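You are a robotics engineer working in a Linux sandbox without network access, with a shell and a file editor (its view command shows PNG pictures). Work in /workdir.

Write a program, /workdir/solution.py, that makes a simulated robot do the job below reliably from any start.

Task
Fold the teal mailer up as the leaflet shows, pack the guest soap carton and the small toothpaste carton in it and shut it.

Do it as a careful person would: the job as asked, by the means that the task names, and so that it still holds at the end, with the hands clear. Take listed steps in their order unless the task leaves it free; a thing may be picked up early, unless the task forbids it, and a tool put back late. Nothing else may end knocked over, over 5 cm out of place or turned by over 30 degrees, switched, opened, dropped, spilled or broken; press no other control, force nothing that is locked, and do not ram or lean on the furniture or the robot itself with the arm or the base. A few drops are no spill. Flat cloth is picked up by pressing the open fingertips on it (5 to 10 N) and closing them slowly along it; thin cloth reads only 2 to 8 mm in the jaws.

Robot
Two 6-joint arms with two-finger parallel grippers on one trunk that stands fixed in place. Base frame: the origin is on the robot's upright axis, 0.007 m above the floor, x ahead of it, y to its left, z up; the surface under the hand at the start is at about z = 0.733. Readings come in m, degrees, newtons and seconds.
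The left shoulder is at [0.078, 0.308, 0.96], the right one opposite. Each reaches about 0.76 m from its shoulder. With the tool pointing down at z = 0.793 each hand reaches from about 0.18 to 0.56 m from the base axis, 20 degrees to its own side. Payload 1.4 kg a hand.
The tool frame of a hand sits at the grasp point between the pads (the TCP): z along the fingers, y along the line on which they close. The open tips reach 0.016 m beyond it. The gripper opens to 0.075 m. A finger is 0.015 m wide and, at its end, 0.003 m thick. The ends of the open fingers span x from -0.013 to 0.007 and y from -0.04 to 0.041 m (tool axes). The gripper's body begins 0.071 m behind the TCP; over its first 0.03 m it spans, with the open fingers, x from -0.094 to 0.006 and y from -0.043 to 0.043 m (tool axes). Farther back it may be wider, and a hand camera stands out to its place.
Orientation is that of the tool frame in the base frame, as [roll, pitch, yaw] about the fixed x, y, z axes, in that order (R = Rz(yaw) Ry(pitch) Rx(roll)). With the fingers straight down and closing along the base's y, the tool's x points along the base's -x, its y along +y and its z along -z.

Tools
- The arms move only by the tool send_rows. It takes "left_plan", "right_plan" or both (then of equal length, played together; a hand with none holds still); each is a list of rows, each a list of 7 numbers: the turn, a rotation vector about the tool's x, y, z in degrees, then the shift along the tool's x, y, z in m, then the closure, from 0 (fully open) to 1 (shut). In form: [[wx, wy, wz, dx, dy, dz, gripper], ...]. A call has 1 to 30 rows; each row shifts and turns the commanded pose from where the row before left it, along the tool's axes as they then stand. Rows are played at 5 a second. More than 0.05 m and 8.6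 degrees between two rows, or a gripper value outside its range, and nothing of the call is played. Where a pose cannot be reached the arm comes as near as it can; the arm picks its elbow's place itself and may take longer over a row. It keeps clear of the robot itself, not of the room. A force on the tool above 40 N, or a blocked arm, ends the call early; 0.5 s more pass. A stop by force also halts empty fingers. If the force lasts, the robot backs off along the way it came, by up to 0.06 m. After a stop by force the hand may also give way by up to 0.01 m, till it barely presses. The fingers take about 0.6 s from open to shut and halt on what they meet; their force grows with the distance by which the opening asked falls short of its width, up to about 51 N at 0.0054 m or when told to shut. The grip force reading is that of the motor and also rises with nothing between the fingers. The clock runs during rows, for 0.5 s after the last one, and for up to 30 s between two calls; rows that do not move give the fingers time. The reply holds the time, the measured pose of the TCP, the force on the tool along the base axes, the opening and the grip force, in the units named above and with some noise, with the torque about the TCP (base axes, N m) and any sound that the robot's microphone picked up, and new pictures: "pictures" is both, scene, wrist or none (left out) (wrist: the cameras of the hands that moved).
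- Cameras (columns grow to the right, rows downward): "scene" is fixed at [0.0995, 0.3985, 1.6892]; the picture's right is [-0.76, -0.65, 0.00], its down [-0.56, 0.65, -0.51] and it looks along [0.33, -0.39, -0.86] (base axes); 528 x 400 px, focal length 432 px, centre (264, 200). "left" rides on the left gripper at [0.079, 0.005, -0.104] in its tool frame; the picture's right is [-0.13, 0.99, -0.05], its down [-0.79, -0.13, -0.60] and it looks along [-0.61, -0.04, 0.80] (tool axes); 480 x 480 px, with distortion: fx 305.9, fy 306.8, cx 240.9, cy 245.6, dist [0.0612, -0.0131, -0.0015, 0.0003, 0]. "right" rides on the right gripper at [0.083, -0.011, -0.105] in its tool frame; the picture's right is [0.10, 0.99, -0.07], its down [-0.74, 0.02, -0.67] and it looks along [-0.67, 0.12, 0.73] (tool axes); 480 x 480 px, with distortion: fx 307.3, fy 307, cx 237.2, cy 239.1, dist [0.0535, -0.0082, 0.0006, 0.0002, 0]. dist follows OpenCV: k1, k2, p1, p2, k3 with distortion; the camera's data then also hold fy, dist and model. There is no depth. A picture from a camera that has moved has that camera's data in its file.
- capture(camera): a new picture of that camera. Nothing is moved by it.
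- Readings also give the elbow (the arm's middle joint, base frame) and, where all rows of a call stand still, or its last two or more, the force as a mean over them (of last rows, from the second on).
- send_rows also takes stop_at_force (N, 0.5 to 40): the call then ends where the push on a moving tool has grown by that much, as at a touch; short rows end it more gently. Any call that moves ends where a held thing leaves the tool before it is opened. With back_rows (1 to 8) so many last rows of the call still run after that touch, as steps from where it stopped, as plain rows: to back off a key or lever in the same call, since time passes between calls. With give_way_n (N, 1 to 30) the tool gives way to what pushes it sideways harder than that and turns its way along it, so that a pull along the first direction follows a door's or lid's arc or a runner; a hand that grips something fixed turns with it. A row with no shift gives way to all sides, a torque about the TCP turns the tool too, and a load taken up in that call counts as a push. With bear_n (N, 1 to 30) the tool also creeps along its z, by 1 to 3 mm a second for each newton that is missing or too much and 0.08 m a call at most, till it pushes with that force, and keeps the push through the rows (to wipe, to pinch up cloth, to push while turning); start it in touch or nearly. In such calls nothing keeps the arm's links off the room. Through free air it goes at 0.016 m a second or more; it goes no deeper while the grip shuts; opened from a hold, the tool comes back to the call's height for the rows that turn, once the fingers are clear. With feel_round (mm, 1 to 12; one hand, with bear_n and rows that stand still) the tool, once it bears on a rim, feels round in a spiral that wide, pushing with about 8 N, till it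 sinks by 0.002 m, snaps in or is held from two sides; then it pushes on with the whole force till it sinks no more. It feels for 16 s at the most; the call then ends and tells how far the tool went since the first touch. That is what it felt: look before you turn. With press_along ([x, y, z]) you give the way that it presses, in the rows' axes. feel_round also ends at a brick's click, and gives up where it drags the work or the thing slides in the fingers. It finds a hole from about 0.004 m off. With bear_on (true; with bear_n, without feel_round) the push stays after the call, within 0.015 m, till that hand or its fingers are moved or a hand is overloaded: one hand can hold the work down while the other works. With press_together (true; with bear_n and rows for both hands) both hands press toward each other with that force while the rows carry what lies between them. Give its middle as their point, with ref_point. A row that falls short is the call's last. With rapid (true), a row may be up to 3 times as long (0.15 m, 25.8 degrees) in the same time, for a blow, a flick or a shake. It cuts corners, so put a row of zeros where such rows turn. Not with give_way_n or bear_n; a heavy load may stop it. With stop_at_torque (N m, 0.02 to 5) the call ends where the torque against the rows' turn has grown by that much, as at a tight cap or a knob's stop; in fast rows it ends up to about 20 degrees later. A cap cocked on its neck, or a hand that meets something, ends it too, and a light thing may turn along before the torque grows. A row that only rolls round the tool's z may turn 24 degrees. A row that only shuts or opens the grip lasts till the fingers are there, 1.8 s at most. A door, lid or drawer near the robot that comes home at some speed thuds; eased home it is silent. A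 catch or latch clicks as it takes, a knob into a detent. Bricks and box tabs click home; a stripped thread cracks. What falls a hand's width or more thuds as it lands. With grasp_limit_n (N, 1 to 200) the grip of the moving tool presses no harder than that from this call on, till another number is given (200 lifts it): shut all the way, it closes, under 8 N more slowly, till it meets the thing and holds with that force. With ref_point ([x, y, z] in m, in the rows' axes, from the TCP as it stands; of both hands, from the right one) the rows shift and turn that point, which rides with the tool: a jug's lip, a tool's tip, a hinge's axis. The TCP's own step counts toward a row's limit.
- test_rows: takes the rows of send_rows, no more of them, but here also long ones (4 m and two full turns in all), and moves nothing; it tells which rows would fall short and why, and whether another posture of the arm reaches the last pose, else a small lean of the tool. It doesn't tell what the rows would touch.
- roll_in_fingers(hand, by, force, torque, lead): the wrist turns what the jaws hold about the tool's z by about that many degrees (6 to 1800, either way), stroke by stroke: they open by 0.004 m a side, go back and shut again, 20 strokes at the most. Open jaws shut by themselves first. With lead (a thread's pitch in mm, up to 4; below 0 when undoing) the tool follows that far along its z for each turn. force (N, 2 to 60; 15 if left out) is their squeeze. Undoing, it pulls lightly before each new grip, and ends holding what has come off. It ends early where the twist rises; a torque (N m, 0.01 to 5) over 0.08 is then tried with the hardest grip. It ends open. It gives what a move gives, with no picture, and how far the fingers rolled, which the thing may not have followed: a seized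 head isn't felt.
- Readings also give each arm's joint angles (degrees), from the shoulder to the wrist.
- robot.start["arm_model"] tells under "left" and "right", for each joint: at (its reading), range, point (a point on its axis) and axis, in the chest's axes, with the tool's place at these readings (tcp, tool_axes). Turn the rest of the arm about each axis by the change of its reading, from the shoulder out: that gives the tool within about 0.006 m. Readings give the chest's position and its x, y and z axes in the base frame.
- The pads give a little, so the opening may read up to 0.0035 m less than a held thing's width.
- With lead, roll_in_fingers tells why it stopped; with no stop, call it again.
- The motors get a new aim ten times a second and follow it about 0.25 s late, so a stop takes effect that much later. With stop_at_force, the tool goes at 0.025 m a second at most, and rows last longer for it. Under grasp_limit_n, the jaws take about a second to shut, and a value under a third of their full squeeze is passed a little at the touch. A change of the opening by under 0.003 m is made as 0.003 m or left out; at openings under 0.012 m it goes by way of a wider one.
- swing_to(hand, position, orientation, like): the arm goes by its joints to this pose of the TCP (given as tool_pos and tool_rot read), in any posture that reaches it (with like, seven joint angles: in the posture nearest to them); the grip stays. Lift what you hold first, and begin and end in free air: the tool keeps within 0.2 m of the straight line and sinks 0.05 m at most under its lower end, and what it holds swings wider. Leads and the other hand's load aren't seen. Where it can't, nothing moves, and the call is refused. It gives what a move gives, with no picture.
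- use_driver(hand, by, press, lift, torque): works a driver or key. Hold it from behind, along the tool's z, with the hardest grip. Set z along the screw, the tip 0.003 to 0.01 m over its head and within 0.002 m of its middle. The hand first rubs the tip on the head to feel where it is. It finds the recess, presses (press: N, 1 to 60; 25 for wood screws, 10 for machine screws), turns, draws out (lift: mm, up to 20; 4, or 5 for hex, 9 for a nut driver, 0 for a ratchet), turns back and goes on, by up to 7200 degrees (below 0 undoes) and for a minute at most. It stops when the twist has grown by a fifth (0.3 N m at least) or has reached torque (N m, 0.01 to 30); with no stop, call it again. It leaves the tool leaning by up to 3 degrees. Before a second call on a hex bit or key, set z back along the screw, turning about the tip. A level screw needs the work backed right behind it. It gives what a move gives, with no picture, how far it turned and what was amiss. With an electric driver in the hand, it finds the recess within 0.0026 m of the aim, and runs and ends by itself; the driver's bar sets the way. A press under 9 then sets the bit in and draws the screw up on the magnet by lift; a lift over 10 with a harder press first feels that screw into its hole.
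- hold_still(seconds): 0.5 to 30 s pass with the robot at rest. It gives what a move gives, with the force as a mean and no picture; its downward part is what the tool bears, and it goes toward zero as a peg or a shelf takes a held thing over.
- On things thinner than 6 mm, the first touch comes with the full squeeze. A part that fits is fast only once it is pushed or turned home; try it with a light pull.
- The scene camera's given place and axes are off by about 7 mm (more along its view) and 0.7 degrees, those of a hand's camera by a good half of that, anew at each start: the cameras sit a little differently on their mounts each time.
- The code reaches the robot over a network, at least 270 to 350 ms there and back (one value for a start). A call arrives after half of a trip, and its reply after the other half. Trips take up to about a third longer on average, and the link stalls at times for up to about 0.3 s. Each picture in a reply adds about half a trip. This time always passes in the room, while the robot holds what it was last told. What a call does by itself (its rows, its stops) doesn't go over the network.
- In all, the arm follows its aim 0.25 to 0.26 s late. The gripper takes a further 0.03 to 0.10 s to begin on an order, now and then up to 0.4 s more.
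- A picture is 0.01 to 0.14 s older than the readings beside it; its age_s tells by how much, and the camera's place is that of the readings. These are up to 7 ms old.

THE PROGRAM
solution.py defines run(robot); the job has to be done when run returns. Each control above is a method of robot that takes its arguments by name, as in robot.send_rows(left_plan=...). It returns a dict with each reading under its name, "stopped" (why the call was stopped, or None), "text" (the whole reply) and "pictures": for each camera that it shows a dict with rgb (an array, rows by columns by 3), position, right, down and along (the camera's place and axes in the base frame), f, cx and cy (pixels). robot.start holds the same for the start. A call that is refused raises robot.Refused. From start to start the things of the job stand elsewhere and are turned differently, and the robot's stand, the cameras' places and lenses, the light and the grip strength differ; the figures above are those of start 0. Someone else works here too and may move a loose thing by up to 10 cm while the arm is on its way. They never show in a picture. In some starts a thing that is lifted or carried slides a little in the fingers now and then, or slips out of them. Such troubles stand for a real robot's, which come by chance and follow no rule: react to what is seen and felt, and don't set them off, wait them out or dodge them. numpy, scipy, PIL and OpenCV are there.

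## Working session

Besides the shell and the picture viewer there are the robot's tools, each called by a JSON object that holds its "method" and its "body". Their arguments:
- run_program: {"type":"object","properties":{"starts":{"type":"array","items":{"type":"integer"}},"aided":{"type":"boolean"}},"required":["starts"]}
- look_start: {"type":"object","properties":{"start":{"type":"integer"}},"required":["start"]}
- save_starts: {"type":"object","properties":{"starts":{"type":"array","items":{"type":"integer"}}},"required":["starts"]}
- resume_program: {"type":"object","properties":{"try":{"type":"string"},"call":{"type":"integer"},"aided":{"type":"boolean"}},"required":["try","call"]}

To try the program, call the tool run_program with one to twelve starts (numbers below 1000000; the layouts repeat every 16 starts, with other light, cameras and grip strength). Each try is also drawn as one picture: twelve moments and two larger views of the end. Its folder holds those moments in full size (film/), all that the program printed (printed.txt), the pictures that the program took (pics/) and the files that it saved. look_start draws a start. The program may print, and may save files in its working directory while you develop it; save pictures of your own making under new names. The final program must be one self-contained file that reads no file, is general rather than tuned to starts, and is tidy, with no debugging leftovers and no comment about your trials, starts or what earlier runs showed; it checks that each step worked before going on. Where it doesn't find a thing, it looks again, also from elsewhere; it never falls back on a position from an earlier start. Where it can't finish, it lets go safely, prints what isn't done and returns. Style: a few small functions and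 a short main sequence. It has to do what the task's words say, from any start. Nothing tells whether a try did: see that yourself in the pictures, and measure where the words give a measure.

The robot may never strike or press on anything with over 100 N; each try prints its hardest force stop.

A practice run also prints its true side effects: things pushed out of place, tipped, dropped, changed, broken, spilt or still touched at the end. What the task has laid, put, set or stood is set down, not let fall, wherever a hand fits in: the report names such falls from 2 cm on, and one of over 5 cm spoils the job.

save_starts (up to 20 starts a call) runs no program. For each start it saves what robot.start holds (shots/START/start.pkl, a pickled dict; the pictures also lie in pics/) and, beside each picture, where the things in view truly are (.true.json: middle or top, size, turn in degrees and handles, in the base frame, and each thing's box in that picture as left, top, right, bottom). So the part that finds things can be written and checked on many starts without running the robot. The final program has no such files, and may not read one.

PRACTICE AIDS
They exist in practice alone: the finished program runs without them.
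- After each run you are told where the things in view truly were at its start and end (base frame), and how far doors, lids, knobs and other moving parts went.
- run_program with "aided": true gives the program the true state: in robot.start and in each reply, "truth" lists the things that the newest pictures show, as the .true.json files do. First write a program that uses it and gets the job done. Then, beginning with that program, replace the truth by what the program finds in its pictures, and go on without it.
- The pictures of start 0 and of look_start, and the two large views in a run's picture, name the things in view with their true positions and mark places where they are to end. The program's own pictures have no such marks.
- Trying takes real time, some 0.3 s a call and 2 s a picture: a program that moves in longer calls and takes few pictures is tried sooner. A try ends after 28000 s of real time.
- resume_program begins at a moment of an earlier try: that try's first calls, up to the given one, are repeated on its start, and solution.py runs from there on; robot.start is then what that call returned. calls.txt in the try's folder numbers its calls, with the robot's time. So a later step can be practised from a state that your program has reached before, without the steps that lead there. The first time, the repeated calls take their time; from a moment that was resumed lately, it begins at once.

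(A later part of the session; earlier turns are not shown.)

{"method": "run_program", "body": {"starts": [287,225,96,97,98,99,100,101], "aided": true}}

```text
start 287: the program ran to its end; ended at 931 s after 443 calls; force stops 0; side effects: none; picture: runs/100_start287/film.png
truly, at the start (base frame, m): teal mailer middle [0.446, -0.034, 0.746], turned -134.0 degrees; guest soap carton middle [0.571, 0.289, 0.753], turned 164.0 degrees; teal mailer inside top [0.449, -0.037, 0.747], turned -134.0 degrees; small toothpaste carton middle [0.435, -0.338, 0.754], turned 107.0 degrees; teal mailer right inner wall middle [0.311, -0.173, 0.746], turned to 0.0 degrees (shut 90.0, open 0.0); teal mailer right wall top middle [0.334, -0.149, 0.746], turned to 0.0 degrees (shut 90.0, open 0.0); teal mailer right outer wall middle [0.359, -0.124, 0.746], turned to -0.0 degrees (shut 90.0, open 0.0); teal mailer right back ear middle [0.428, -0.177, 0.746], turned to 0.0 degrees (shut 90.0, open 0.0); teal mailer right front ear middle [0.304, -0.056, 0.746], turned to -0.0 degrees (shut 90.0, open 0.0); teal mailer right lid wing middle [0.498, -0.231, 0.746], turned to 0.0 degrees (shut 90.0, open 0.0); teal mailer back wall middle [0.509, -0.095, 0.746], turned to -0.0 degrees (shut 90.0, open 0.0); teal mailer front wall middle [0.383, 0.027, 0.746], turned to 0.0 degrees (shut 90.0, open 0.0); teal mailer lid middle [0.571, -0.155, 0.746], turned to -0.0 degrees (shut 90.0, open 0.0); teal mailer tuck flap middle [0.63, -0.213, 0.746], turned to -0.0 degrees (shut 90.0, open 0.0); teal mailer left back ear middle [0.588, -0.012, 0.746], turned to 0.0 degrees (shut 90.0, open 0.0); teal mailer left outer wall middle [0.533, 0.056, 0.746], turned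 to -0.0 degrees (shut 90.0, open 0.0)
truly, at the end (base frame, m): teal mailer left wall top middle [0.431, 0.094, 0.809], turned to 86.2 degrees (shut 90.0, open 0.0); teal mailer right wall top middle [0.44, -0.086, 0.809], turned to 83.0 degrees (shut 90.0, open 0.0); teal mailer left outer wall middle [0.431, 0.098, 0.778], turned to 89.6 degrees (shut 90.0, open 0.0); teal mailer right outer wall middle [0.44, -0.089, 0.778], turned to 89.6 degrees (shut 90.0, open 0.0); teal mailer right inner wall middle [0.44, -0.082, 0.779], turned to 96.3 degrees (shut 90.0, open 0.0); teal mailer front wall middle [0.379, 0.001, 0.777], turned to 89.3 degrees (shut 90.0, open 0.0); teal mailer lid middle [0.436, 0.004, 0.807], turned to 91.3 degrees (shut 90.0, open 0.0)
truly, parts that move: teal mailer right inner wall turns from 90 (shut) to 0 (open) degrees: 0 at the start, 0 to 105.8 on the way, 96.3 at the end; teal mailer right wall top turns from 90 (shut) to 0 (open) degrees: 0 at the start, 0 to 98.2 on the way, 83 at the end; teal mailer right outer wall turns from 90 (shut) to 0 (open) degrees: -0 at the start, -0 to 90.4 on the way, 89.6 at the end; teal mailer right back ear turns from 90 (shut) to 0 (open) degrees: 0 at the start, -13.5 to 153.8 on the way, 89.5 at the end; teal mailer right front ear turns from 90 (shut) to 0 (open) degrees: -0 at the start, -27.8 to 161.3 on the way, 89.5 at the end; teal mailer right lid wing turns from 90 (shut) to 0 (open) degrees: 0 at the start, -0.5 to 172 on the way, 103.2 at the end; teal mailer back wall turns from 90 (shut) to 0 (open) degrees: -0 at the start, -0 to 142.6 on the way, 91.1 at the end; teal mailer front wall turns from 90 (shut) to 0 (open) degrees: 0 at the start, 0 to 148.3 on the way, 89.3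 at the end

start 225: the program ran to its end; ended at 1049 s after 457 calls; force stops 0; side effects: none; picture: runs/100_start225/film.png
truly, at the start (base frame, m): teal mailer middle [0.503, 0.091, 0.741], turned -8.0 degrees; guest soap carton middle [0.384, 0.393, 0.75], turned 153.0 degrees; teal mailer inside top [0.504, 0.095, 0.743], turned -8.0 degrees; small toothpaste carton middle [0.527, -0.141, 0.751], turned 20.0 degrees; teal mailer left lid wing middle [0.425, 0.28, 0.741], turned to 0.0 degrees (shut 90.0, open 0.0); teal mailer left back ear middle [0.402, 0.194, 0.741], turned to 0.0 degrees (shut 90.0, open 0.0); teal mailer left inner wall middle [0.311, 0.12, 0.741], turned to 0.0 degrees (shut 90.0, open 0.0); teal mailer left wall top middle [0.345, 0.115, 0.741], turned to 0.0 degrees (shut 90.0, open 0.0); teal mailer left outer wall middle [0.38, 0.11, 0.741], turned to -0.0 degrees (shut 90.0, open 0.0); teal mailer lid middle [0.529, 0.264, 0.741], turned to -0.0 degrees (shut 90.0, open 0.0); teal mailer back wall middle [0.516, 0.178, 0.741], turned to -0.0 degrees (shut 90.0, open 0.0); teal mailer tuck flap middle [0.541, 0.346, 0.741], turned to -0.0 degrees (shut 90.0, open 0.0); teal mailer left front ear middle [0.377, 0.022, 0.741], turned to -0.0 degrees (shut 90.0, open 0.0); teal mailer right lid wing middle [0.633, 0.249, 0.741], turned to 0.0 degrees (shut 90.0, open 0.0); teal mailer front wall middle [0.49, 0.004, 0.741], turned to 0.0 degrees (shut 90.0, open 0.0); teal mailer right back ear middle [0.63, 0.16, 0.741], turned to 0.0 degrees (shut 90.0, open 0.0)
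truly, at the end (base frame, m): teal mailer middle [0.438, 0.004, 0.741], turned -99.0 degrees; teal mailer left wall top middle [0.452, 0.093, 0.805], turned to 82.0 degrees (shut 90.0, open 0.0); teal mailer right wall top middle [0.424, -0.085, 0.805], turned to 82.9 degrees (shut 90.0, open 0.0); teal mailer left outer wall middle [0.452, 0.096, 0.773], turned to 89.6 degrees (shut 90.0, open 0.0); teal mailer right outer wall middle [0.423, -0.089, 0.773], turned to 89.6 degrees (shut 90.0, open 0.0); teal mailer left inner wall middle [0.451, 0.089, 0.774], turned to 97.3 degrees (shut 90.0, open 0.0); teal mailer right inner wall middle [0.424, -0.081, 0.774], turned to 96.4 degrees (shut 90.0, open 0.0); teal mailer front wall middle [0.381, 0.013, 0.773], turned to 89.3 degrees (shut 90.0, open 0.0); teal mailer lid middle [0.438, 0.004, 0.802], turned to 91.3 degrees (shut 90.0, open 0.0)
truly, parts that move: teal mailer left lid wing turns from 90 (shut) to 0 (open) degrees: 0 at the start, -1.3 to 172 on the way, 103.1 at the end; teal mailer left back ear turns from 90 (shut) to 0 (open) degrees: 0 at the start, -14.8 to 152.7 on the way, 89.5 at the end; teal mailer left inner wall turns from 90 (shut) to 0 (open) degrees: 0 at the start, 0 to 109.6 on the way, 97.3 at the end; teal mailer left wall top turns from 90 (shut) to 0 (open) degrees: 0 at the start, 0 to 98.7 on the way, 82 at the end; teal mailer left outer wall turns from 90 (shut) to 0 (open) degrees: -0 at the start, -0 to 90.4 on the way, 89.6 at the end; teal mailer lid turns from 90 (shut) to 0 (open) degrees: -0 at the start, -2.1 to 91.3 on the way, 91.3 at the end; teal mailer back wall turns from 90 (shut) to 0 (open) degrees: -0 at the start, -0 to 143.2 on the way, 91.1 at the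 end; teal mailer tuck flap turns from 90 (shut) to 0 (open) degrees: -0 at the start, -0 to 130.8 on the way, 88.3 at the end

start 96: the program ran to its end; ended at 992 s after 456 calls; force stops 0; side effects: none; picture: runs/100_start96/film.png
truly, at the start (base frame, m): teal mailer middle [0.444, -0.121, 0.735], turned -132.0 degrees; guest soap carton middle [0.484, 0.201, 0.742], turned -151.0 degrees; teal mailer inside top [0.447, -0.124, 0.736], turned -132.0 degrees; small toothpaste carton middle [0.358, -0.4, 0.743], turned -116.0 degrees; teal mailer right wall top middle [0.338, -0.241, 0.735], turned to 0.0 degrees (shut 90.0, open 0.0); teal mailer right outer wall middle [0.362, -0.214, 0.735], turned to -0.0 degrees (shut 90.0, open 0.0); teal mailer right inner wall middle [0.316, -0.266, 0.735], turned to 0.0 degrees (shut 90.0, open 0.0); teal mailer right front ear middle [0.303, -0.149, 0.735], turned to -0.0 degrees (shut 90.0, open 0.0); teal mailer right back ear middle [0.433, -0.264, 0.735], turned to 0.0 degrees (shut 90.0, open 0.0); teal mailer front wall middle [0.379, -0.063, 0.735], turned to 0.0 degrees (shut 90.0, open 0.0); teal mailer back wall middle [0.51, -0.179, 0.735], turned to -0.0 degrees (shut 90.0, open 0.0); teal mailer right lid wing middle [0.506, -0.316, 0.735], turned to 0.0 degrees (shut 90.0, open 0.0); teal mailer lid middle [0.575, -0.237, 0.735], turned to -0.0 degrees (shut 90.0, open 0.0); teal mailer left front ear middle [0.456, 0.023, 0.735], turned to -0.0 degrees (shut 90.0, open 0.0); teal mailer left outer wall middle [0.527, -0.027, 0.735], turned to -0.0 degrees (shut 90.0, open 0.0); teal mailer left back ear middle [0.586, -0.092, 0.735], turned to 0.0 degrees (shut 90.0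, open 0.0)
truly, at the end (base frame, m): teal mailer middle [0.44, 0.0, 0.735], turned -87.0 degrees; teal mailer right wall top middle [0.444, -0.09, 0.798], turned to 83.4 degrees (shut 90.0, open 0.0); teal mailer right outer wall middle [0.444, -0.093, 0.767], turned to 89.6 degrees (shut 90.0, open 0.0); teal mailer right inner wall middle [0.443, -0.086, 0.768], turned to 95.9 degrees (shut 90.0, open 0.0); teal mailer left wall top middle [0.436, 0.091, 0.798], turned to 87.8 degrees (shut 90.0, open 0.0); teal mailer right lid wing middle [0.444, -0.076, 0.773], turned to 103.2 degrees (shut 90.0, open 0.0); teal mailer left outer wall middle [0.436, 0.094, 0.767], turned to 89.6 degrees (shut 90.0, open 0.0); teal mailer left inner wall middle [0.436, 0.087, 0.767], turned to 91.5 degrees (shut 90.0, open 0.0); teal mailer lid middle [0.44, 0.0, 0.796], turned to 91.3 degrees (shut 90.0, open 0.0); teal mailer front wall middle [0.383, -0.002, 0.766], turned to 89.3 degrees (shut 90.0, open 0.0)
truly, parts that move: teal mailer right wall top turns from 90 (shut) to 0 (open) degrees: 0 at the start, 0 to 98.3 on the way, 83.4 at the end; teal mailer right outer wall turns from 90 (shut) to 0 (open) degrees: -0 at the start, -0 to 90.4 on the way, 89.6 at the end; teal mailer right inner wall turns from 90 (shut) to 0 (open) degrees: 0 at the start, 0 to 108.3 on the way, 95.9 at the end; teal mailer right front ear turns from 90 (shut) to 0 (open) degrees: -0 at the start, -27 to 164 on the way, 89.5 at the end; teal mailer right back ear turns from 90 (shut) to 0 (open) degrees: 0 at the start, -16 to 153 on the way, 89.5 at the end; teal mailer front wall turns from 90 (shut) to 0 (open) degrees: 0 at the start, 0 to 147.6 on the way, 89.3 at the end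; teal mailer back wall turns from 90 (shut) to 0 (open) degrees: -0 at the start, -0 to 143.4 on the way, 91.1 at the end; teal mailer right lid wing turns from 90 (shut) to 0 (open) degrees: 0 at the start, -1.1 to 172 on the way, 103.2 at the end

start 97: the program ran to its end; ended at 944 s after 431 calls; force stops 0; side effects: none; picture: runs/100_start97/film.png
truly, at the start (base frame, m): teal mailer middle [0.503, 0.091, 0.741], turned -8.0 degrees; guest soap carton middle [0.384, 0.393, 0.75], turned 153.0 degrees; teal mailer inside top [0.504, 0.095, 0.743], turned -8.0 degrees; small toothpaste carton middle [0.527, -0.141, 0.751], turned 20.0 degrees; teal mailer left back ear middle [0.402, 0.194, 0.741], turned to 0.0 degrees (shut 90.0, open 0.0); teal mailer left wall top middle [0.345, 0.115, 0.741], turned to 0.0 degrees (shut 90.0, open 0.0); teal mailer left inner wall middle [0.311, 0.12, 0.741], turned to 0.0 degrees (shut 90.0, open 0.0); teal mailer left outer wall middle [0.38, 0.11, 0.741], turned to -0.0 degrees (shut 90.0, open 0.0); teal mailer left lid wing middle [0.425, 0.28, 0.741], turned to 0.0 degrees (shut 90.0, open 0.0); teal mailer back wall middle [0.516, 0.178, 0.741], turned to -0.0 degrees (shut 90.0, open 0.0); teal mailer left front ear middle [0.377, 0.022, 0.741], turned to -0.0 degrees (shut 90.0, open 0.0); teal mailer lid middle [0.529, 0.264, 0.741], turned to -0.0 degrees (shut 90.0, open 0.0); teal mailer front wall middle [0.49, 0.004, 0.741], turned to 0.0 degrees (shut 90.0, open 0.0); teal mailer tuck flap middle [0.541, 0.346, 0.741], turned to -0.0 degrees (shut 90.0, open 0.0); teal mailer right back ear middle [0.63, 0.16, 0.741], turned to 0.0 degrees (shut 90.0, open 0.0); teal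 mailer right lid wing middle [0.633, 0.249, 0.741], turned to 0.0 degrees (shut 90.0, open 0.0)
truly, at the end (base frame, m): teal mailer middle [0.45, 0.01, 0.741], turned -88.0 degrees; teal mailer left wall top middle [0.448, 0.1, 0.805], turned to 85.0 degrees (shut 90.0, open 0.0); teal mailer left outer wall middle [0.447, 0.104, 0.773], turned to 89.6 degrees (shut 90.0, open 0.0); teal mailer right wall top middle [0.452, -0.08, 0.805], turned to 82.2 degrees (shut 90.0, open 0.0); teal mailer left inner wall middle [0.448, 0.096, 0.774], turned to 94.3 degrees (shut 90.0, open 0.0); teal mailer right outer wall middle [0.453, -0.083, 0.773], turned to 89.6 degrees (shut 90.0, open 0.0); teal mailer right inner wall middle [0.452, -0.076, 0.774], turned to 97.1 degrees (shut 90.0, open 0.0); teal mailer right lid wing middle [0.453, -0.067, 0.78], turned to 103.2 degrees (shut 90.0, open 0.0); teal mailer lid middle [0.45, 0.01, 0.802], turned to 91.3 degrees (shut 90.0, open 0.0); teal mailer front wall middle [0.393, 0.009, 0.773], turned to 89.3 degrees (shut 90.0, open 0.0); teal mailer back wall middle [0.506, 0.012, 0.773], turned to 91.1 degrees (shut 90.0, open 0.0)
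truly, parts that move: teal mailer left back ear turns from 90 (shut) to 0 (open) degrees: 0 at the start, -14.8 to 155.8 on the way, 89.5 at the end; teal mailer left wall top turns from 90 (shut) to 0 (open) degrees: 0 at the start, 0 to 98.6 on the way, 85 at the end; teal mailer left inner wall turns from 90 (shut) to 0 (open) degrees: 0 at the start, 0 to 111.5 on the way, 94.3 at the end; teal mailer left outer wall turns from 90 (shut) to 0 (open) degrees: -0 at the start, -0 to 90.4 on the way, 89.6 at the end; teal mailer left lid wing turns from 90 (shut) to 0 (open) degrees: 0 at the start, -1.4 to 172 on the way, 103.1 at the end; teal mailer back wall turns from 90 (shut) to 0 (open) degrees: -0 at the start, -0 to 143.2 on the way, 91.1 at the end; teal mailer left front ear turns from 90 (shut) to 0 (open) degrees: -0 at the start, -24.1 to 163.5 on the way, 89.5 at the end; teal mailer lid turns from 90 (shut) to 0 (open) degrees: -0 at the start, -2.3 to 91.3 on the way, 91.3 at the end

start 98: the program ran to its end; ended at 1010 s after 453 calls; force stops 0; side effects: none; picture: runs/100_start98/film.png
truly, at the start (base frame, m): teal mailer middle [0.47, -0.225, 0.75], turned -137.0 degrees; guest soap carton middle [0.525, 0.029, 0.758], turned 96.0 degrees; teal mailer inside top [0.473, -0.227, 0.751], turned -137.0 degrees; small toothpaste carton middle [0.374, -0.641, 0.759], turned -125.0 degrees; teal mailer right inner wall middle [0.329, -0.358, 0.75], turned to 0.0 degrees (shut 90.0, open 0.0); teal mailer right wall top middle [0.354, -0.334, 0.75], turned to 0.0 degrees (shut 90.0, open 0.0); teal mailer right outer wall middle [0.379, -0.31, 0.75], turned to -0.0 degrees (shut 90.0, open 0.0); teal mailer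 right front ear middle [0.327, -0.241, 0.75], turned to -0.0 degrees (shut 90.0, open 0.0); teal mailer right back ear middle [0.446, -0.366, 0.75], turned to 0.0 degrees (shut 90.0, open 0.0); teal mailer front wall middle [0.41, -0.161, 0.75], turned to 0.0 degrees (shut 90.0, open 0.0); teal mailer right lid wing middle [0.514, -0.424, 0.75], turned to 0.0 degrees (shut 90.0, open 0.0); teal mailer back wall middle [0.531, -0.289, 0.75], turned to -0.0 degrees (shut 90.0, open 0.0); teal mailer lid middle [0.59, -0.351, 0.75], turned to -0.0 degrees (shut 90.0, open 0.0); teal mailer left front ear middle [0.494, -0.083, 0.75], turned to -0.0 degrees (shut 90.0, open 0.0); teal mailer left outer wall middle [0.561, -0.139, 0.75], turned to -0.0 degrees (shut 90.0, open 0.0); teal mailer left back ear middle [0.613, -0.209, 0.75], turned to 0.0 degrees (shut 90.0, open 0.0)
truly, at the end (base frame, m): teal mailer middle [0.415, -0.005, 0.75], turned -90.0 degrees; teal mailer right wall top middle [0.416, -0.096, 0.813], turned to 83.0 degrees (shut 90.0, open 0.0); teal mailer right outer wall middle [0.416, -0.099, 0.781], turned to 89.6 degrees (shut 90.0, open 0.0); teal mailer right inner wall middle [0.416, -0.092, 0.783], turned to 96.3 degrees (shut 90.0, open 0.0); teal mailer right lid wing middle [0.416, -0.082, 0.788], turned to 103.1 degrees (shut 90.0, open 0.0); teal mailer left wall top middle [0.415, 0.085, 0.813], turned to 88.6 degrees (shut 90.0, open 0.0); teal mailer left outer wall middle [0.415, 0.088, 0.781], turned to 89.6 degrees (shut 90.0, open 0.0); teal mailer left lid wing middle [0.416, 0.071, 0.788], turned to 103.2 degrees (shut 90.0, open 0.0); teal mailer lid middle [0.416, -0.005, 0.81], turned to 91.3 degrees (shut 90.0, open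 0.0); teal mailer front wall middle [0.358, -0.006, 0.781], turned to 89.3 degrees (shut 90.0, open 0.0); teal mailer tuck flap middle [0.361, -0.006, 0.78], turned to 88.3 degrees (shut 90.0, open 0.0); teal mailer back wall middle [0.471, -0.005, 0.781], turned to 91.1 degrees (shut 90.0, open 0.0)
truly, parts that move: teal mailer right inner wall turns from 90 (shut) to 0 (open) degrees: 0 at the start, 0 to 108.6 on the way, 96.3 at the end; teal mailer right wall top turns from 90 (shut) to 0 (open) degrees: 0 at the start, 0 to 98.3 on the way, 83 at the end; teal mailer right outer wall turns from 90 (shut) to 0 (open) degrees: -0 at the start, -0 to 90.4 on the way, 89.6 at the end; teal mailer right front ear turns from 90 (shut) to 0 (open) degrees: -0 at the start, -27.2 to 164.4 on the way, 89.5 at the end; teal mailer right back ear turns from 90 (shut) to 0 (open) degrees: 0 at the start, -17.2 to 152.6 on the way, 89.5 at the end; teal mailer front wall turns from 90 (shut) to 0 (open) degrees: 0 at the start, 0 to 147.7 on the way, 89.3 at the end; teal mailer right lid wing turns from 90 (shut) to 0 (open) degrees: 0 at the start, -0.4 to 172 on the way, 103.1 at the end; teal mailer back wall turns from 90 (shut) to 0 (open) degrees: -0 at the start, -0 to 144 on the way, 91.1 at the end

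start 99: the program ran to its end; ended at 1001 s after 446 calls; force stops 0; side effects: none; picture: runs/100_start99/film.png
truly, at the start (base frame, m): teal mailer middle [0.33, 0.088, 0.741], turned -35.0 degrees; guest soap carton middle [0.341, 0.377, 0.749], turned 134.0 degrees; teal mailer inside top [0.332, 0.092, 0.742], turned -35.0 degrees; small toothpaste carton middle [0.429, -0.298, 0.749], turned -176.0 degrees; teal mailer lid middle [0.43, 0.232, 0.741], turned to -0.0 degrees (shut 90.0, open 0.0); teal mailer left lid wing middle [0.343, 0.292, 0.741], turned to 0.0 degrees (shut 90.0, open 0.0); teal mailer back wall middle [0.38, 0.161, 0.741], turned to -0.0 degrees (shut 90.0, open 0.0); teal mailer left back ear middle [0.285, 0.225, 0.741], turned to 0.0 degrees (shut 90.0, open 0.0); teal mailer tuck flap middle [0.477, 0.3, 0.741], turned to -0.0 degrees (shut 90.0, open 0.0); teal mailer right lid wing middle [0.516, 0.172, 0.741], turned to 0.0 degrees (shut 90.0, open 0.0); teal mailer left outer wall middle [0.227, 0.16, 0.741], turned to -0.0 degrees (shut 90.0, open 0.0); teal mailer right back ear middle [0.474, 0.094, 0.741], turned to 0.0 degrees (shut 90.0, open 0.0); teal mailer left wall top middle [0.199, 0.18, 0.741], turned to 0.0 degrees (shut 90.0, open 0.0); teal mailer left inner wall middle [0.171, 0.199, 0.741], turned to 0.0 degrees (shut 90.0, open 0.0); teal mailer right outer wall middle [0.432, 0.017, 0.741], turned to -0.0 degrees (shut 90.0, open 0.0); teal mailer front wall middle [0.28, 0.017, 0.741], turned to 0.0 degrees (shut 90.0, open 0.0)
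truly, at the end (base frame, m): teal mailer left wall top middle [0.431, 0.085, 0.804], turned to 90.8 degrees (shut 90.0, open 0.0); teal mailer right wall top middle [0.423, -0.095, 0.804], turned to 83.2 degrees (shut 90.0, open 0.0); teal mailer left outer wall middle [0.431, 0.089, 0.773], turned to 89.6 degrees (shut 90.0, open 0.0); teal mailer right outer wall middle [0.423, -0.098, 0.773], turned to 89.6 degrees (shut 90.0, open 0.0); teal mailer left inner wall middle [0.431, 0.082, 0.773], turned to 88.6 degrees (shut 90.0, open 0.0); teal mailer right inner wall middle [0.423, -0.091, 0.774], turned to 96.1 degrees (shut 90.0, open 0.0); teal mailer front wall middle [0.37, -0.002, 0.772], turned to 89.3 degrees (shut 90.0, open 0.0); teal mailer lid middle [0.427, -0.005, 0.802], turned to 91.3 degrees (shut 90.0, open 0.0)
truly, parts that move: teal mailer lid turns from 90 (shut) to 0 (open) degrees: -0 at the start, -5.8 to 91.3 on the way, 91.3 at the end; teal mailer left lid wing turns from 90 (shut) to 0 (open) degrees: 0 at the start, -1.5 to 172 on the way, 103.1 at the end; teal mailer back wall turns from 90 (shut) to 0 (open) degrees: -0 at the start, -0 to 143.8 on the way, 91.1 at the end; teal mailer left back ear turns from 90 (shut) to 0 (open) degrees: 0 at the start, -16.7 to 153.8 on the way, 89.5 at the end; teal mailer tuck flap turns from 90 (shut) to 0 (open) degrees: -0 at the start, -0.4 to 131.6 on the way, 88.3 at the end; teal mailer right lid wing turns from 90 (shut) to 0 (open) degrees: 0 at the start, -0.2 to 172 on the way, 103.2 at the end; teal mailer left outer wall turns from 90 (shut) to 0 (open) degrees: -0 at the start, -0 to 90.4 on the way, 89.6 at the end; teal mailer right back ear turns from 90 (shut) to 0 (open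) degrees: 0 at the start, -16.7 to 150.9 on the way, 89.5 at the end

start 100: the program ran to its end; ended at 972 s after 436 calls; force stops 0; side effects: none; picture: runs/100_start100/film.png
truly, at the start (base frame, m): teal mailer middle [0.442, -0.177, 0.747], turned -98.0 degrees; guest soap carton middle [0.471, 0.2, 0.755], turned 47.0 degrees; teal mailer inside top [0.446, -0.178, 0.748], turned -98.0 degrees; small toothpaste carton middle [0.475, -0.546, 0.755], turned -32.0 degrees; teal mailer right front ear middle [0.34, -0.278, 0.747], turned to -0.0 degrees (shut 90.0, open 0.0); teal mailer front wall middle [0.355, -0.164, 0.747], turned to 0.0 degrees (shut 90.0, open 0.0); teal mailer right outer wall middle [0.424, -0.301, 0.747], turned to -0.0 degrees (shut 90.0, open 0.0); teal mailer right wall top middle [0.419, -0.335, 0.747], turned to 0.0 degrees (shut 90.0, open 0.0); teal mailer right inner wall middle [0.414, -0.369, 0.747], turned to 0.0 degrees (shut 90.0, open 0.0); teal mailer left front ear middle [0.373, -0.051, 0.747], turned to -0.0 degrees (shut 90.0, open 0.0); teal mailer right back ear middle [0.511, -0.304, 0.747], turned to 0.0 degrees (shut 90.0, open 0.0); teal mailer back wall middle [0.529, -0.19, 0.747], turned to -0.0 degrees (shut 90.0, open 0.0); teal mailer left outer wall middle [0.46, -0.054, 0.747], turned to -0.0 degrees (shut 90.0, open 0.0); teal mailer left wall top middle [0.465, -0.019, 0.747], turned to 0.0 degrees (shut 90.0, open 0.0); teal mailer left back ear middle [0.545, -0.076, 0.747], turned to 0.0 degrees (shut 90.0, open 0.0); teal mailer right lid wing middle [0.6, -0.307, 0.747], turned to 0.0 degrees (shut 90.0, open 0.0)
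truly, at the end (base frame, m): teal mailer right wall top middle [0.392, -0.092, 0.81], turned to 83.5 degrees (shut 90.0, open 0.0); teal mailer left wall top middle [0.401, 0.088, 0.81], turned to 85.4 degrees (shut 90.0, open 0.0); teal mailer right inner wall middle [0.392, -0.088, 0.78], turned to 95.8 degrees (shut 90.0, open 0.0); teal mailer left outer wall middle [0.401, 0.091, 0.779], turned to 89.6 degrees (shut 90.0, open 0.0); teal mailer left inner wall middle [0.401, 0.084, 0.779], turned to 94.0 degrees (shut 90.0, open 0.0); teal mailer lid middle [0.397, -0.002, 0.807], turned to 91.5 degrees (shut 90.0, open 0.0); teal mailer front wall middle [0.34, 0.001, 0.778], turned to 89.4 degrees (shut 90.0, open 0.0)
truly, parts that move: teal mailer right front ear turns from 90 (shut) to 0 (open) degrees: -0 at the start, -24.3 to 164 on the way, 89.5 at the end; teal mailer front wall turns from 90 (shut) to 0 (open) degrees: 0 at the start, 0 to 146.8 on the way, 89.4 at the end; teal mailer right outer wall turns from 90 (shut) to 0 (open) degrees: -0 at the start, -0 to 90.4 on the way, 89.6 at the end; teal mailer right wall top turns from 90 (shut) to 0 (open) degrees: 0 at the start, 0 to 98.4 on the way, 83.5 at the end; teal mailer right inner wall turns from 90 (shut) to 0 (open) degrees: 0 at the start, 0 to 110.8 on the way, 95.8 at the end; teal mailer left front ear turns from 90 (shut) to 0 (open) degrees: -0 at the start, -24.3 to 164.5 on the way, 89.5 at the end; teal mailer right back ear turns from 90 (shut) to 0 (open) degrees: 0 at the start, -17.8 to 154.3 on the way, 89.5 at the end; teal mailer back wall turns from 90 (shut) to 0 (open) degrees: -0 at the start, -0 to 144.2 on the way, 90.9 at the end

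start 101: the program ran to its end; ended at 1010 s after 465 calls; force stops 0; side effects: none; picture: runs/100_start101/film.png
truly, at the start (base frame, m): teal mailer middle [0.334, 0.016, 0.749], turned -96.0 degrees; guest soap carton middle [0.343, 0.321, 0.758], turned -84.0 degrees; teal mailer inside top [0.338, 0.016, 0.751], turned -96.0 degrees; small toothpaste carton middle [0.341, -0.29, 0.758], turned -168.0 degrees; teal mailer right outer wall middle [0.322, -0.108, 0.749], turned to -0.0 degrees (shut 90.0, open 0.0); teal mailer right wall top middle [0.319, -0.143, 0.749], turned to 0.0 degrees (shut 90.0, open 0.0); teal mailer left outer wall middle [0.346, 0.141, 0.749], turned to -0.0 degrees (shut 90.0, open 0.0); teal mailer left front ear middle [0.259, 0.139, 0.749], turned to -0.0 degrees (shut 90.0, open 0.0); teal mailer left wall top middle [0.35, 0.175, 0.749], turned to 0.0 degrees (shut 90.0, open 0.0); teal mailer right inner wall middle [0.316, -0.177, 0.749], turned to 0.0 degrees (shut 90.0, open 0.0); teal mailer right front ear middle [0.237, -0.09, 0.749], turned to -0.0 degrees (shut 90.0, open 0.0); teal mailer left inner wall middle [0.353, 0.21, 0.749], turned to 0.0 degrees (shut 90.0, open 0.0); teal mailer right back ear middle [0.41, -0.106, 0.749], turned to 0.0 degrees (shut 90.0, open 0.0); teal mailer left back ear middle [0.432, 0.122, 0.749], turned to 0.0 degrees (shut 90.0, open 0.0); teal mailer front wall middle [0.247, 0.025, 0.749], turned to 0.0 degrees (shut 90.0, open 0.0); teal mailer back wall middle [0.422, 0.008, 0.749], turned to -0.0 degrees (shut 90.0, open 0.0)
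truly, at the end (base frame, m): teal mailer middle [0.43, -0.012, 0.749], turned -92.0 degrees; teal mailer right wall top middle [0.426, -0.102, 0.813], turned to 83.1 degrees (shut 90.0, open 0.0); teal mailer left wall top middle [0.434, 0.078, 0.812], turned to 88.2 degrees (shut 90.0, open 0.0); teal mailer right outer wall middle [0.426, -0.105, 0.781], turned to 89.6 degrees (shut 90.0, open 0.0); teal mailer left outer wall middle [0.434, 0.082, 0.781], turned to 89.6 degrees (shut 90.0, open 0.0); teal mailer right lid wing middle [0.428, -0.088, 0.787], turned to 103.2 degrees (shut 90.0, open 0.0); teal mailer lid middle [0.43, -0.012, 0.81], turned to 91.3 degrees (shut 90.0, open 0.0); teal mailer front wall middle [0.373, -0.009, 0.781], turned to 89.3 degrees (shut 90.0, open 0.0)
truly, parts that move: teal mailer right outer wall turns from 90 (shut) to 0 (open) degrees: -0 at the start, -0 to 90.4 on the way, 89.6 at the end; teal mailer right wall top turns from 90 (shut) to 0 (open) degrees: 0 at the start, 0 to 98.5 on the way, 83.1 at the end; teal mailer left outer wall turns from 90 (shut) to 0 (open) degrees: -0 at the start, -0 to 90.4 on the way, 89.6 at the end; teal mailer left front ear turns from 90 (shut) to 0 (open) degrees: -0 at the start, -16.7 to 159.5 on the way, 89.5 at the end; teal mailer left wall top turns from 90 (shut) to 0 (open) degrees: 0 at the start, 0 to 99.5 on the way, 88.2 at the end; teal mailer right inner wall turns from 90 (shut) to 0 (open) degrees: 0 at the start, 0 to 110.9 on the way, 96.2 at the end; teal mailer right front ear turns from 90 (shut) to 0 (open) degrees: -0 at the start, -16.7 to 163.8 on the way, 89.5 at the end; teal mailer left inner wall turns from 90 (shut) to 0 (open) degrees: 0 at the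 start, 0 to 106.5 on the way, 91.1 at the end
```

```bash
cd /workdir && python3 ends.py 'runs/100_start*'; for d in runs/100_start*; do echo $d; tail -n 2 $d/printed.txt; done; cat ends.py
```

```text
runs/100_start100
runs/100_start101
runs/100_start225
runs/100_start287
runs/100_start96
runs/100_start97
runs/100_start98
runs/100_start99
import sys,re,glob,numpy as np
for d in sorted(sum([glob.glob('runs/'+a) for a in sys.argv[1:]],[])):
    S={};n={}
    for l in open(d+'/trace.txt'):
        for k,v in re.findall(r'(\w+)=(-?\d+)',l): S[k]=int(v)
        w=l.split(); n[w[1]]=n.get(w[1],0)+1
    L=open(d+'/log.txt').read()
    ins=re.findall(r'inside (.*)',L)
    print(d[5:],*[f'{k}={S.get(k)}' for k in('lid','flap','wingR','wingL')],'|',*[f'{k[:9]}:{n.get(k,0)}' for k in('seat_tabs','fold_wing','tuck','scan')],'ins',len(ins),re.sub(r'[ .]+',' ',ins[-1].split(']',1)[-1]) if ins else '',*[f'{k}:{L.count(k)}' for k in('FAILED','NOT HELD','CHOOSE','SEARCH','passed its') if L.count(k)>(k=='SEARCH')])
```

```bash
cd /workdir && cat src/c_1base.py src/c_3walls.py src/c_4ears.py
```

```text
# ---------------------------------------------------------------- the job

OTHER = {'left': 'right', 'right': 'left'}
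SIDE = {'left': '-', 'right': '+'}
UP = np.array([0, 0, 1.])
BENCH = turn([0, 0, -90])
BLANK_MIDDLE = np.array([0, 50, 0])
BLANK_AHEAD, TRAY_AHEAD, SHOULDER_PLATE, WALL_LINE = 406, 425, 170, -22
GENTLE_GRIP = 8
LANE = {SOAP: 26, TOOTHPASTE: -22}

# Where the hands first look at the blank from: out to the side, ahead, height, heading, lean and roll.
SURVEY = [(190, -50, 160, 20, 0, 0), (170, 0, 90, 70, 20, 0), (150, -20, 70, 90, 30, 80)]

# Where the left hand looks over the bench from (the right one mirrors it): x, y, heading, lean and sideways tilt.
LOOKOUTS = [(430, 170, 90, -15, -20), (280, 170, 45, 15, 0), (280, 320, 45, 15, 0),
            (380, 400, 45, 30, 0), (280, 400, 45, 0, 20)]

# The way of the jaws at a side wall: x and z of the inner fingertip, the hand's lean and the gap.
ROLL_OVER = [(65, 113, 33, 0), (53, 100, 20, 36), (47, 85, 10, 68), (44, 67, 6, 68), (44, 49, 2, 63),
             (49, 32, 0, 52), (59, 22, 0, 39), (68, 20, 0, 28)]

# The way of the front fingertip round a wing: out from the lid's middle, ahead of the lid, and the gap.
ROUND_WING = [(118, 17, 26), (113, 25, 42), (106, 30, 54), (98, 33, 62),
              (88, 34, 66), (77, 35, 66), (65, 33, 62), (55, 22, 40)]

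# The way of the flap in behind the front wall: the lid's angle, the flap's, the finger's place on it, and the push.
TUCK_IN = [(30, 84, 45, [0, 2, -2]), (37, 99, 45, [0, 2, -2]), (45, 114, 45, [0, 2, -2]), (55, 114, 45, [0, 1.5, -2]),
           (64, 113, 40, [0, 1.5, -3]), (71, 108, 30, [0, 1, -4]), (77, 70, 24, [0, 0, -4])]


def blade(hand, lean, tilt=0):
    """Pointing across from the hand's own side, one finger over the other, the camera toward the robot."""
    return turn([tilt, 0, 0]) @ aim(90 + 90 * SIGN[hand], lean, 90 * SIGN[hand])


def fork(hand, lean, tilt=0):
    """Pointing across from the hand's own side, the fingers side by side, the camera under the hand."""
    return turn([tilt, 0, 0]) @ aim(90 + 90 * SIGN[hand], lean)


def arc(radius, angle):
    return radius * np.array([cos(angle), 0, sin(angle)])


class Job:
    def __init__(self, robot):
        self.arms = Arms(robot)
        self.eyes = Tracker(self.arms)
        self.ahead, self.bare, self.laden, self.cartons = None, None, None, {}

    @property
    def frame(self):
        """The box frame, turned by quarters so that x points to the robot's right."""
        return self.eyes.box @ pose(rot=turn([0, 0, -90 * round(self.eyes.x[5] / 90 + 1)]))

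    def at(self, point, rot, force=(0, 0, 0), gap=None, speed=None):
        frame = self.frame
        return Stop(frame @ pose(point, rot), frame[:3, :3] @ force, gap, speed)

    def press(self, point, rot, force):
        return [self.at(point + 25 * UP, rot, gap=0), self.at(point - 2 * UP, rot, speed=40),
                self.at(point, rot, -force * UP)]

    def stand_back(self, *hands):
        self.arms.move({h: [Stop(pose([325, -390 * SIGN[h], 930], aim(0)))] for h in hands}, speed=200, rest=2)

    def see(self, *cameras):
        """Look; where the mailer is not as expected, search for it."""
        if not (self.eyes.look(*cameras) or self.eyes.look(*CAMERAS)):
            self.eyes.search(130, 45, *CAMERAS)
            if not self.eyes.look(*CAMERAS):
                raise Trouble('the mailer is not to be seen as it should be')

    def watch(self, *hands):
        """Bring hands to where their cameras have the whole mailer in view."""
        middle = pose([max(self.eyes.x[0], 380), 0, self.eyes.x[2]], BENCH)
        self.arms.move({h: [Stop(middle @ pose([190 * SIGN[h], -60, 120], aim(90 + 55 * SIGN[h], 35)), gap=60)]
                        for h in hands}, speed=150, rest=2)
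        self.eyes.loosen(6, 3, 3)

    def view(self):
        self.watch(*HANDS)
        self.see(*CAMERAS)

    def require(self, low, high, *names):
        """Check that the last pictures showed these panels folded to between two angles."""
        for name in names:
            found, due = self.eyes.support(self.eyes.views, self.eyes.x, name)
            if found < .3 * due - 2 or not low < self.eyes.angle(name) < high:
                raise Trouble(f'the {name} panel has not stayed folded')

    def survey(self):
        for hand in HANDS:
            self.arms.swing(hand, self.arms.reading(hand))
        self.stand_back(*HANDS)
        self.eyes.search(360, 180, 'scene')
        middle = pose(np.clip(self.eyes.x[:3], [380, -70, 0], [420, 70, 1000]), BENCH)
        for i, (out, ahead, height, heading, lean, roll) in enumerate(SURVEY):
            self.arms.move({h: [Stop(middle @ pose([out * s, ahead, height], aim(90 + heading * s, lean, roll * s)))]
                            for h, s in SIGN.items()}, speed=150, rest=2)
            if i == 0:
                self.eyes.search(300, 180, *CAMERAS)
            self.eyes.look(*CAMERAS)
        self.see(*CAMERAS)
        self.ahead = np.clip(apply(self.eyes.box, BLANK_MIDDLE)[0] - 20, 345, 410)

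    def fold(self, hand, name, keys, force, limit=8):
        """Push a panel round its crease, as hard as it takes, and tell whether the finger got there.

        A key holds the crease's angle, the spot of the blank that is pushed, and the hand's turn.
        """
        arms, eyes, crease = self.arms, self.eyes, PANELS[name]
        angles, poses = [key[0] for key in keys], [pose(*key[1:]) for key in keys]
        angle = angles[0]
        for _ in range(30):
            target = min(angle + 17, angles[-1])
            index, share = divmod(np.interp(target, angles, range(len(keys))) * .9999, 1)
            tips = blend(poses[int(index)], poses[int(index) + 1], share)
            eyes.expect(name, target, 5)
            panel = eyes.panel(name)
            goal = pose(apply(panel, tips[:3, 3]), (self.frame @ tips)[:3, :3])
            arms.move({hand: [Stop(goal, force * panel[:3, 2])]}, speed=60, rest=0)
            behind = arms.lag(hand) @ panel[:3, 2]
            angle = target - np.degrees(behind / np.linalg.norm(np.cross(tips[:3, 3] - crease.hinge, crease.axis)))
            force = max(force + .08 * behind, 0)
            if angle > angles[-1] - 5 or force > limit:
                break
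        eyes.expect(name, angle, 5)
        return angle > angles[-1] - 20 and np.linalg.norm(arms.lag(hand)) < 20

    # ------------------------------------------------------------ the front and back walls

    def drag(self, spots, target, angle):
        """Press on the flat blank at spots round its middle, and slide that to the target while it turns."""
        arms, eyes, middle = self.arms, self.eyes, apply(self.eyes.box, BLANK_MIDDLE)

        def stop(hand, t, height, force=0, speed=None):
            point, ahead = (middle + u * (target - middle) + turn([0, 0, (u - .6) * angle]) @ spots[hand]
                            for u in (t, t + .01))
            rot = BENCH @ blade(hand, 20, max(point[0] - 470, 0) / 5)
            return Stop(pose(point + height * UP, rot), force * (unit(ahead - point) / 2 - UP), 0, speed)

        arms.move({h: [stop(h, 0, 60), stop(h, 0, 15), stop(h, 0, -1, 0, 40),
                       *(stop(h, t, -1, 6, 60) for t in np.linspace(0, 1.2, 6)), stop(h, 1.2, -1), stop(h, 1.2, 90)]
                   for h in spots}, speed=150, rest=2)
        eyes.x[:3] = target - turn([0, 0, angle]) @ (middle - eyes.x[:3])
        eyes.x[5] += angle
        eyes.search(120, 44, *CAMERAS)
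        self.see(*CAMERAS)

    def lay_out(self):
        """Bring the blank before the robot, its front toward the right hand and its lid toward the left."""
        eyes = self.eyes
        for slack in range(10):
            middle, angle = apply(eyes.box, BLANK_MIDDLE), -eyes.x[5]
            way = [self.ahead if abs(angle) > 50 else BLANK_AHEAD, 10, middle[2]] - middle
            under_robot = apply(eyes.box, [-225, -50, 0])[0] < SHOULDER_PLATE - slack
            if np.linalg.norm(way) > 90:
                nearer = HANDS[int(middle[1] < 0)]
                self.stand_back(OTHER[nearer])
                self.drag({nearer: np.zeros(3)}, middle + way, 0)
            elif np.linalg.norm(way) > 20 + slack or abs(angle) > 12 or under_robot:
                spots = {h: [0, -105 * SIGN[h], 0] for h in HANDS}
                self.drag(spots, middle + way + 5 * unit(way), np.clip(1.2 * angle, -58, 58))
            else:
                return
        raise Trouble('the blank does not slide into place')

    def finger(self, hand, point, lean=50, force=0, speed=None):
        """Shut jaws on the line along which the walls are pushed."""
        return self.at(np.add(point, [0, WALL_LINE, 0]), blade(hand, lean), -force * UP, 0, speed)

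    def lift_front(self):
        """Slide a finger under the raised front edge and lift the floor by it. Tells whether it has come along."""
        arms, eyes, hinge = self.arms, self.eyes, np.array([-56.6, 0, 0])
        arms.move({'right': [self.finger('right', [150, 0, 75], speed=100), self.finger('right', [135, 0, 1]),
                             self.finger('right', [113, 0, 1])]}, speed=50)
        edge = (inverse(self.frame) @ arms.where('right'))[0, 3] - hinge[0]
        path = (8, edge - 5), (20, edge - 5), (35, 161), (50, 153), (60, 150)
        arms.move({'right': [self.finger('right', hinge + arc(r, a)) for a, r in path]}, speed=50, rest=6)
        lifted = eyes.guess(eyes.box @ about(PANELS['back'].hinge, turn([-55, 0, 0])), {'back': 55})
        return eyes.choose([eyes.poses, lifted], *CAMERAS) == 1

    def pry(self):
        """Hold the back wall down, lift the front edge by friction and get a finger under it. Tells whether it is."""
        arms, eyes, hinge = self.arms, self.eyes, np.array([-56.6, 0, 0])

        def pad(point, lean, force=(0, 0, 0), speed=None):
            rot = blade('right', lean)
            return self.at(point + 20 * rot[:, 1] + [0, WALL_LINE, 0], rot, force, 40, speed)

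        arms.move({'left': self.press([-72, WALL_LINE, 0], blade('left', 35), 18), 'right': [pad([126, 0, 25], 10)]})
        eyes.loosen(3, 1)
        self.see('right', 'scene')
        lift = [pad(hinge + arc(172, a), 10 - a / 2, arc(-min(4 + a / 2, 8), a - min(a / 2, 4)), 6 if a < 5 else 35)
                for a in (1, 4, 10, 18, 26, 34, 42)]
        arms.move({'right': [pad([124, 0, -4], 10, speed=20), pad([118, 0, -4], 10, arc(-4, 0), 15), *lift]}, rest=5)
        arms.move({'right': [pad([125, 0, 150], 0)]}, speed=60)
        under = self.lift_front() or self.lift_front()
        arms.move({'right': [self.finger('right', hinge + arc(160, 30)), self.finger('right', [100, 0, 22])]})
        arms.move({'left': [self.finger('left', spot, 35) for spot in ([-72, 0, 0], [-72, 0, 45], [-18, 0, 50])]})
        return under

    def fold_front(self):
        """While the left hand holds the floor down, push the front wall over and hold it down in turn."""
        arms, rot = self.arms, blade('right', 50)
        arms.move({'left': self.press([-18, WALL_LINE, 0], blade('left', 35), 18)}, speed=40)
        self.fold('right', 'front', [(20, [WALL_LINE, -105, 0], rot), (140, [WALL_LINE, -103, 0], rot)], 2.5)
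        down = [self.finger('right', [22, 0, 16], 51, 6), self.finger('right', [26, 0, 5], 53, 10)]
        arms.move({'right': down}, speed=40)

    def fold_back(self):
        """Reach round the lid with the left hand, stand it up, and push the back wall over."""
        arms, hinge, rot = self.arms, np.array([-56.6, -WALL_LINE, 0]), blade('left', 45)
        path = [([-18, 0, 0], 35), ([-18, 0, 60], 25)]
        path += [(hinge + [x, 0, z], lean) for x, z, lean in ((-93, 150, 25), (-253, 150, 30), (-253, 40, 45))]
        path += [(hinge + arc(r, 180 - a), 45) for a, r in ((12, 222), (35, 215), (60, 205), (87, 190), (87, 56))]
        arms.move({'left': [self.finger('left', spot, lean) for spot, lean in path]}, speed=150)
        self.fold('left', 'back', [(80, [0, 110, 0], rot), (148, [0, 108, 0], rot)], 2.5)
        arms.robot.hold_still(seconds=2)
        arms.move({'left': [self.finger('left', hinge + [x, 0, 60]) for x in (-3, -73)]}, speed=60)

    def fold_walls(self):
        """Push the front wall and then the back wall far over, so that they spring back to upright."""
        arms, eyes = self.arms, self.eyes
        for _ in range(4):
            self.lay_out()
            if self.pry():
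                break
            self.view()
        else:
            raise Trouble('the blank cannot be lifted off the table')
        self.fold_front()
        self.fold_back()
        away = [self.finger('right', spot) for spot in ([26, 0, 8], [40, 0, 45], [130, 0, 60])]
        arms.move({'right': away}, speed=60, rest=5)
        eyes.expect('front', 86, 6)
        eyes.expect('back', 80, 6)
        for name in NAMES:
            if 'ear' in name or name in ('lid', 'flap'):
                eyes.expect(name, *((-5, 6) if 'ear' in name else (0, 2)))
        eyes.loosen(5, 1)
        self.view()
        self.require(65, 105, 'front', 'back')

    def carry(self, ahead, heading):
        """Take the mailer by its front wall and slide it to the middle of the bench, turned to the heading."""
        arms, eyes = self.arms, self.eyes
        hand, roll = HANDS[int(eyes.x[5] > -90)], -90 if -90 < eyes.x[5] < -45 else 90

        def stop(box, height, gap):
            return Stop(box @ pose([35 * SIGN[hand], -57, height], aim(90, 0, roll)), gap=gap)

        arms.move({hand: [stop(eyes.box, 100, 50)]}, speed=150, rest=2)
        self.see(hand)
        start = eyes.box
        eyes.x[[0, 1, 5]] = ahead, 0, heading
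        arms.move({hand: [stop(start, 90, 50), stop(start, 38, 50)]})
        arms.squeeze(hand, 15)
        arms.move({hand: [stop(blend(start, eyes.box, t), 38, 0) for t in (.25, .5, .75, 1)]}, speed=60)
        arms.move({hand: [stop(eyes.box, 38, 30)]}, rest=2)
        arms.move({hand: [stop(eyes.box, 100, 30)]}, grasp_limit_n=200)
        eyes.loosen(3, 3)
        self.view()

    def centre(self):
        """Bring the mailer to face the robot from the middle of the bench, unless it does."""
        for _ in range(4):
            if flat_distance(self.eyes.x[:2], [TRAY_AHEAD, 0]) < 30 and abs(self.eyes.x[5] + 90) < 10:
                return
            self.carry(TRAY_AHEAD, -90)
        raise Trouble('the mailer does not slide into place')

    def face_robot(self):
        self.carry(385, -62)
        self.centre()

    # ------------------------------------------------------------ the ears

    def at_front(self, hand, height, gap, force=0):
        """A hand astride the front wall."""
        return self.at([42 * SIGN[hand], -56.6 - gap / 8, height], fork(hand, 25), -force * UP, gap)

    def hold_front(self, hand):
        self.arms.move({hand: [self.at_front(hand, 100, 50)]}, speed=150, rest=2)
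        self.see(hand)
        self.arms.move({hand: [self.at_front(hand, 20, 50), self.at_front(hand, 20, 0)]}, rest=6, grasp_limit_n=30)
        self.arms.move({hand: [self.at_front(hand, 19, 0, 10)]})

    def let_go(self, hand):
        """Open the jaws round a wall and draw them up off it."""
        T = self.arms.goal[hand]
        self.arms.move({hand: [Stop(T), Stop(pose(2 * UP) @ T, gap=36)]}, rest=2, grasp_limit_n=200)
        self.arms.move({hand: [Stop(pose(40 * UP) @ T @ pose(-40 * UP))]})

    def get_behind(self, hand, name, spot, rot):
        """Bring the shut jaws round an ear's outer edge to a spot on its back."""
        panel = inverse(self.frame) @ self.eyes.panel(name)
        self.arms.move({hand: [self.at(apply(panel, spot + [out * SIGN[hand], 0, -behind]) + height * UP, rot, gap=0)
                               for out, behind, height in ((35, 0, 50), (28, 18, 8), (0, 14, 0))]}, speed=120)

    def break_ear(self, hand, name, spot, rot):
        """Push a back ear over its crease's first stiffness with the finger's edge, then turn clear of the wing."""
        edge_on = blade(hand, 55, 20)
        self.get_behind(hand, name, spot, edge_on)
        self.eyes.expect('back', 72, 3)
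        self.fold(hand, name, [(self.eyes.angle(name), spot, edge_on), (60, spot, edge_on)], 1)
        self.eyes.expect(name, 13, 5)
        behind = apply(inverse(self.frame) @ self.eyes.panel(name), spot)
        aside = behind + [30 * SIGN[hand], 0, 6]
        path = (behind, edge_on), (aside, edge_on), (aside, rot), (behind, rot)
        self.arms.move({hand: [self.at(*key) for key in path]})

    def fold_ear(self, hand, wall):
        """Push an ear in, far enough for it to spring back to a right angle. Tells whether it has."""
        arms, eyes, s, name = self.arms, self.eyes, SIGN[hand], f'{wall} ear{SIDE[hand]}'
        way, first, last, heading = {'back': (1, fork(hand, 50, 22), fork(hand, 50, 15), 20),
                                     'front': (-1, fork(hand, 42, 22), fork(hand, 45), 90)}[wall]
        start, end, slope = np.array([132 * s, 77 * way, -4]), np.array([128 * s, 90 * way, -4]), eyes.angle(wall)
        (self.break_ear if wall == 'back' else self.get_behind)(hand, name, start, first)
        keys = [(eyes.angle(name), start, first), (65, start, first), (100, end, last), (160, end, last)]
        folded = self.fold(hand, name, keys, 1)
        arms.robot.hold_still(seconds=2)
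        arms.move({hand: [self.at([70 * s, 10 * way, 45], last), self.at([130 * s, 0, 75], last),
                          self.at([(145 - 25 * way) * s, -15, 88], aim(90 + heading * s, 30), gap=60)]}, rest=2)
        eyes.expect(wall, slope, 5)
        eyes.gauge({name: (0, 15, 30, 45, 88)[:4 + folded]})
        eyes.loosen(2, 2, 4)
        eyes.look(*HANDS)
        return eyes.angle(name) > 58

    def fold_ears(self):
        for hand in 'right', 'left':
            self.hold_front(OTHER[hand])
            self.eyes.loosen(3, 2, 3)
            self.see(hand)
            for wall in 'back', 'front':
                if not any(self.fold_ear(hand, wall) for _ in range(3)):
                    raise Trouble(f'the {hand} {wall} ear does not stay folded')
            if hand == 'right':
                self.let_go('left')
                self.arms.move({'left': [self.at([-170, 0, 90], fork('left', 30), gap=60)]})
```

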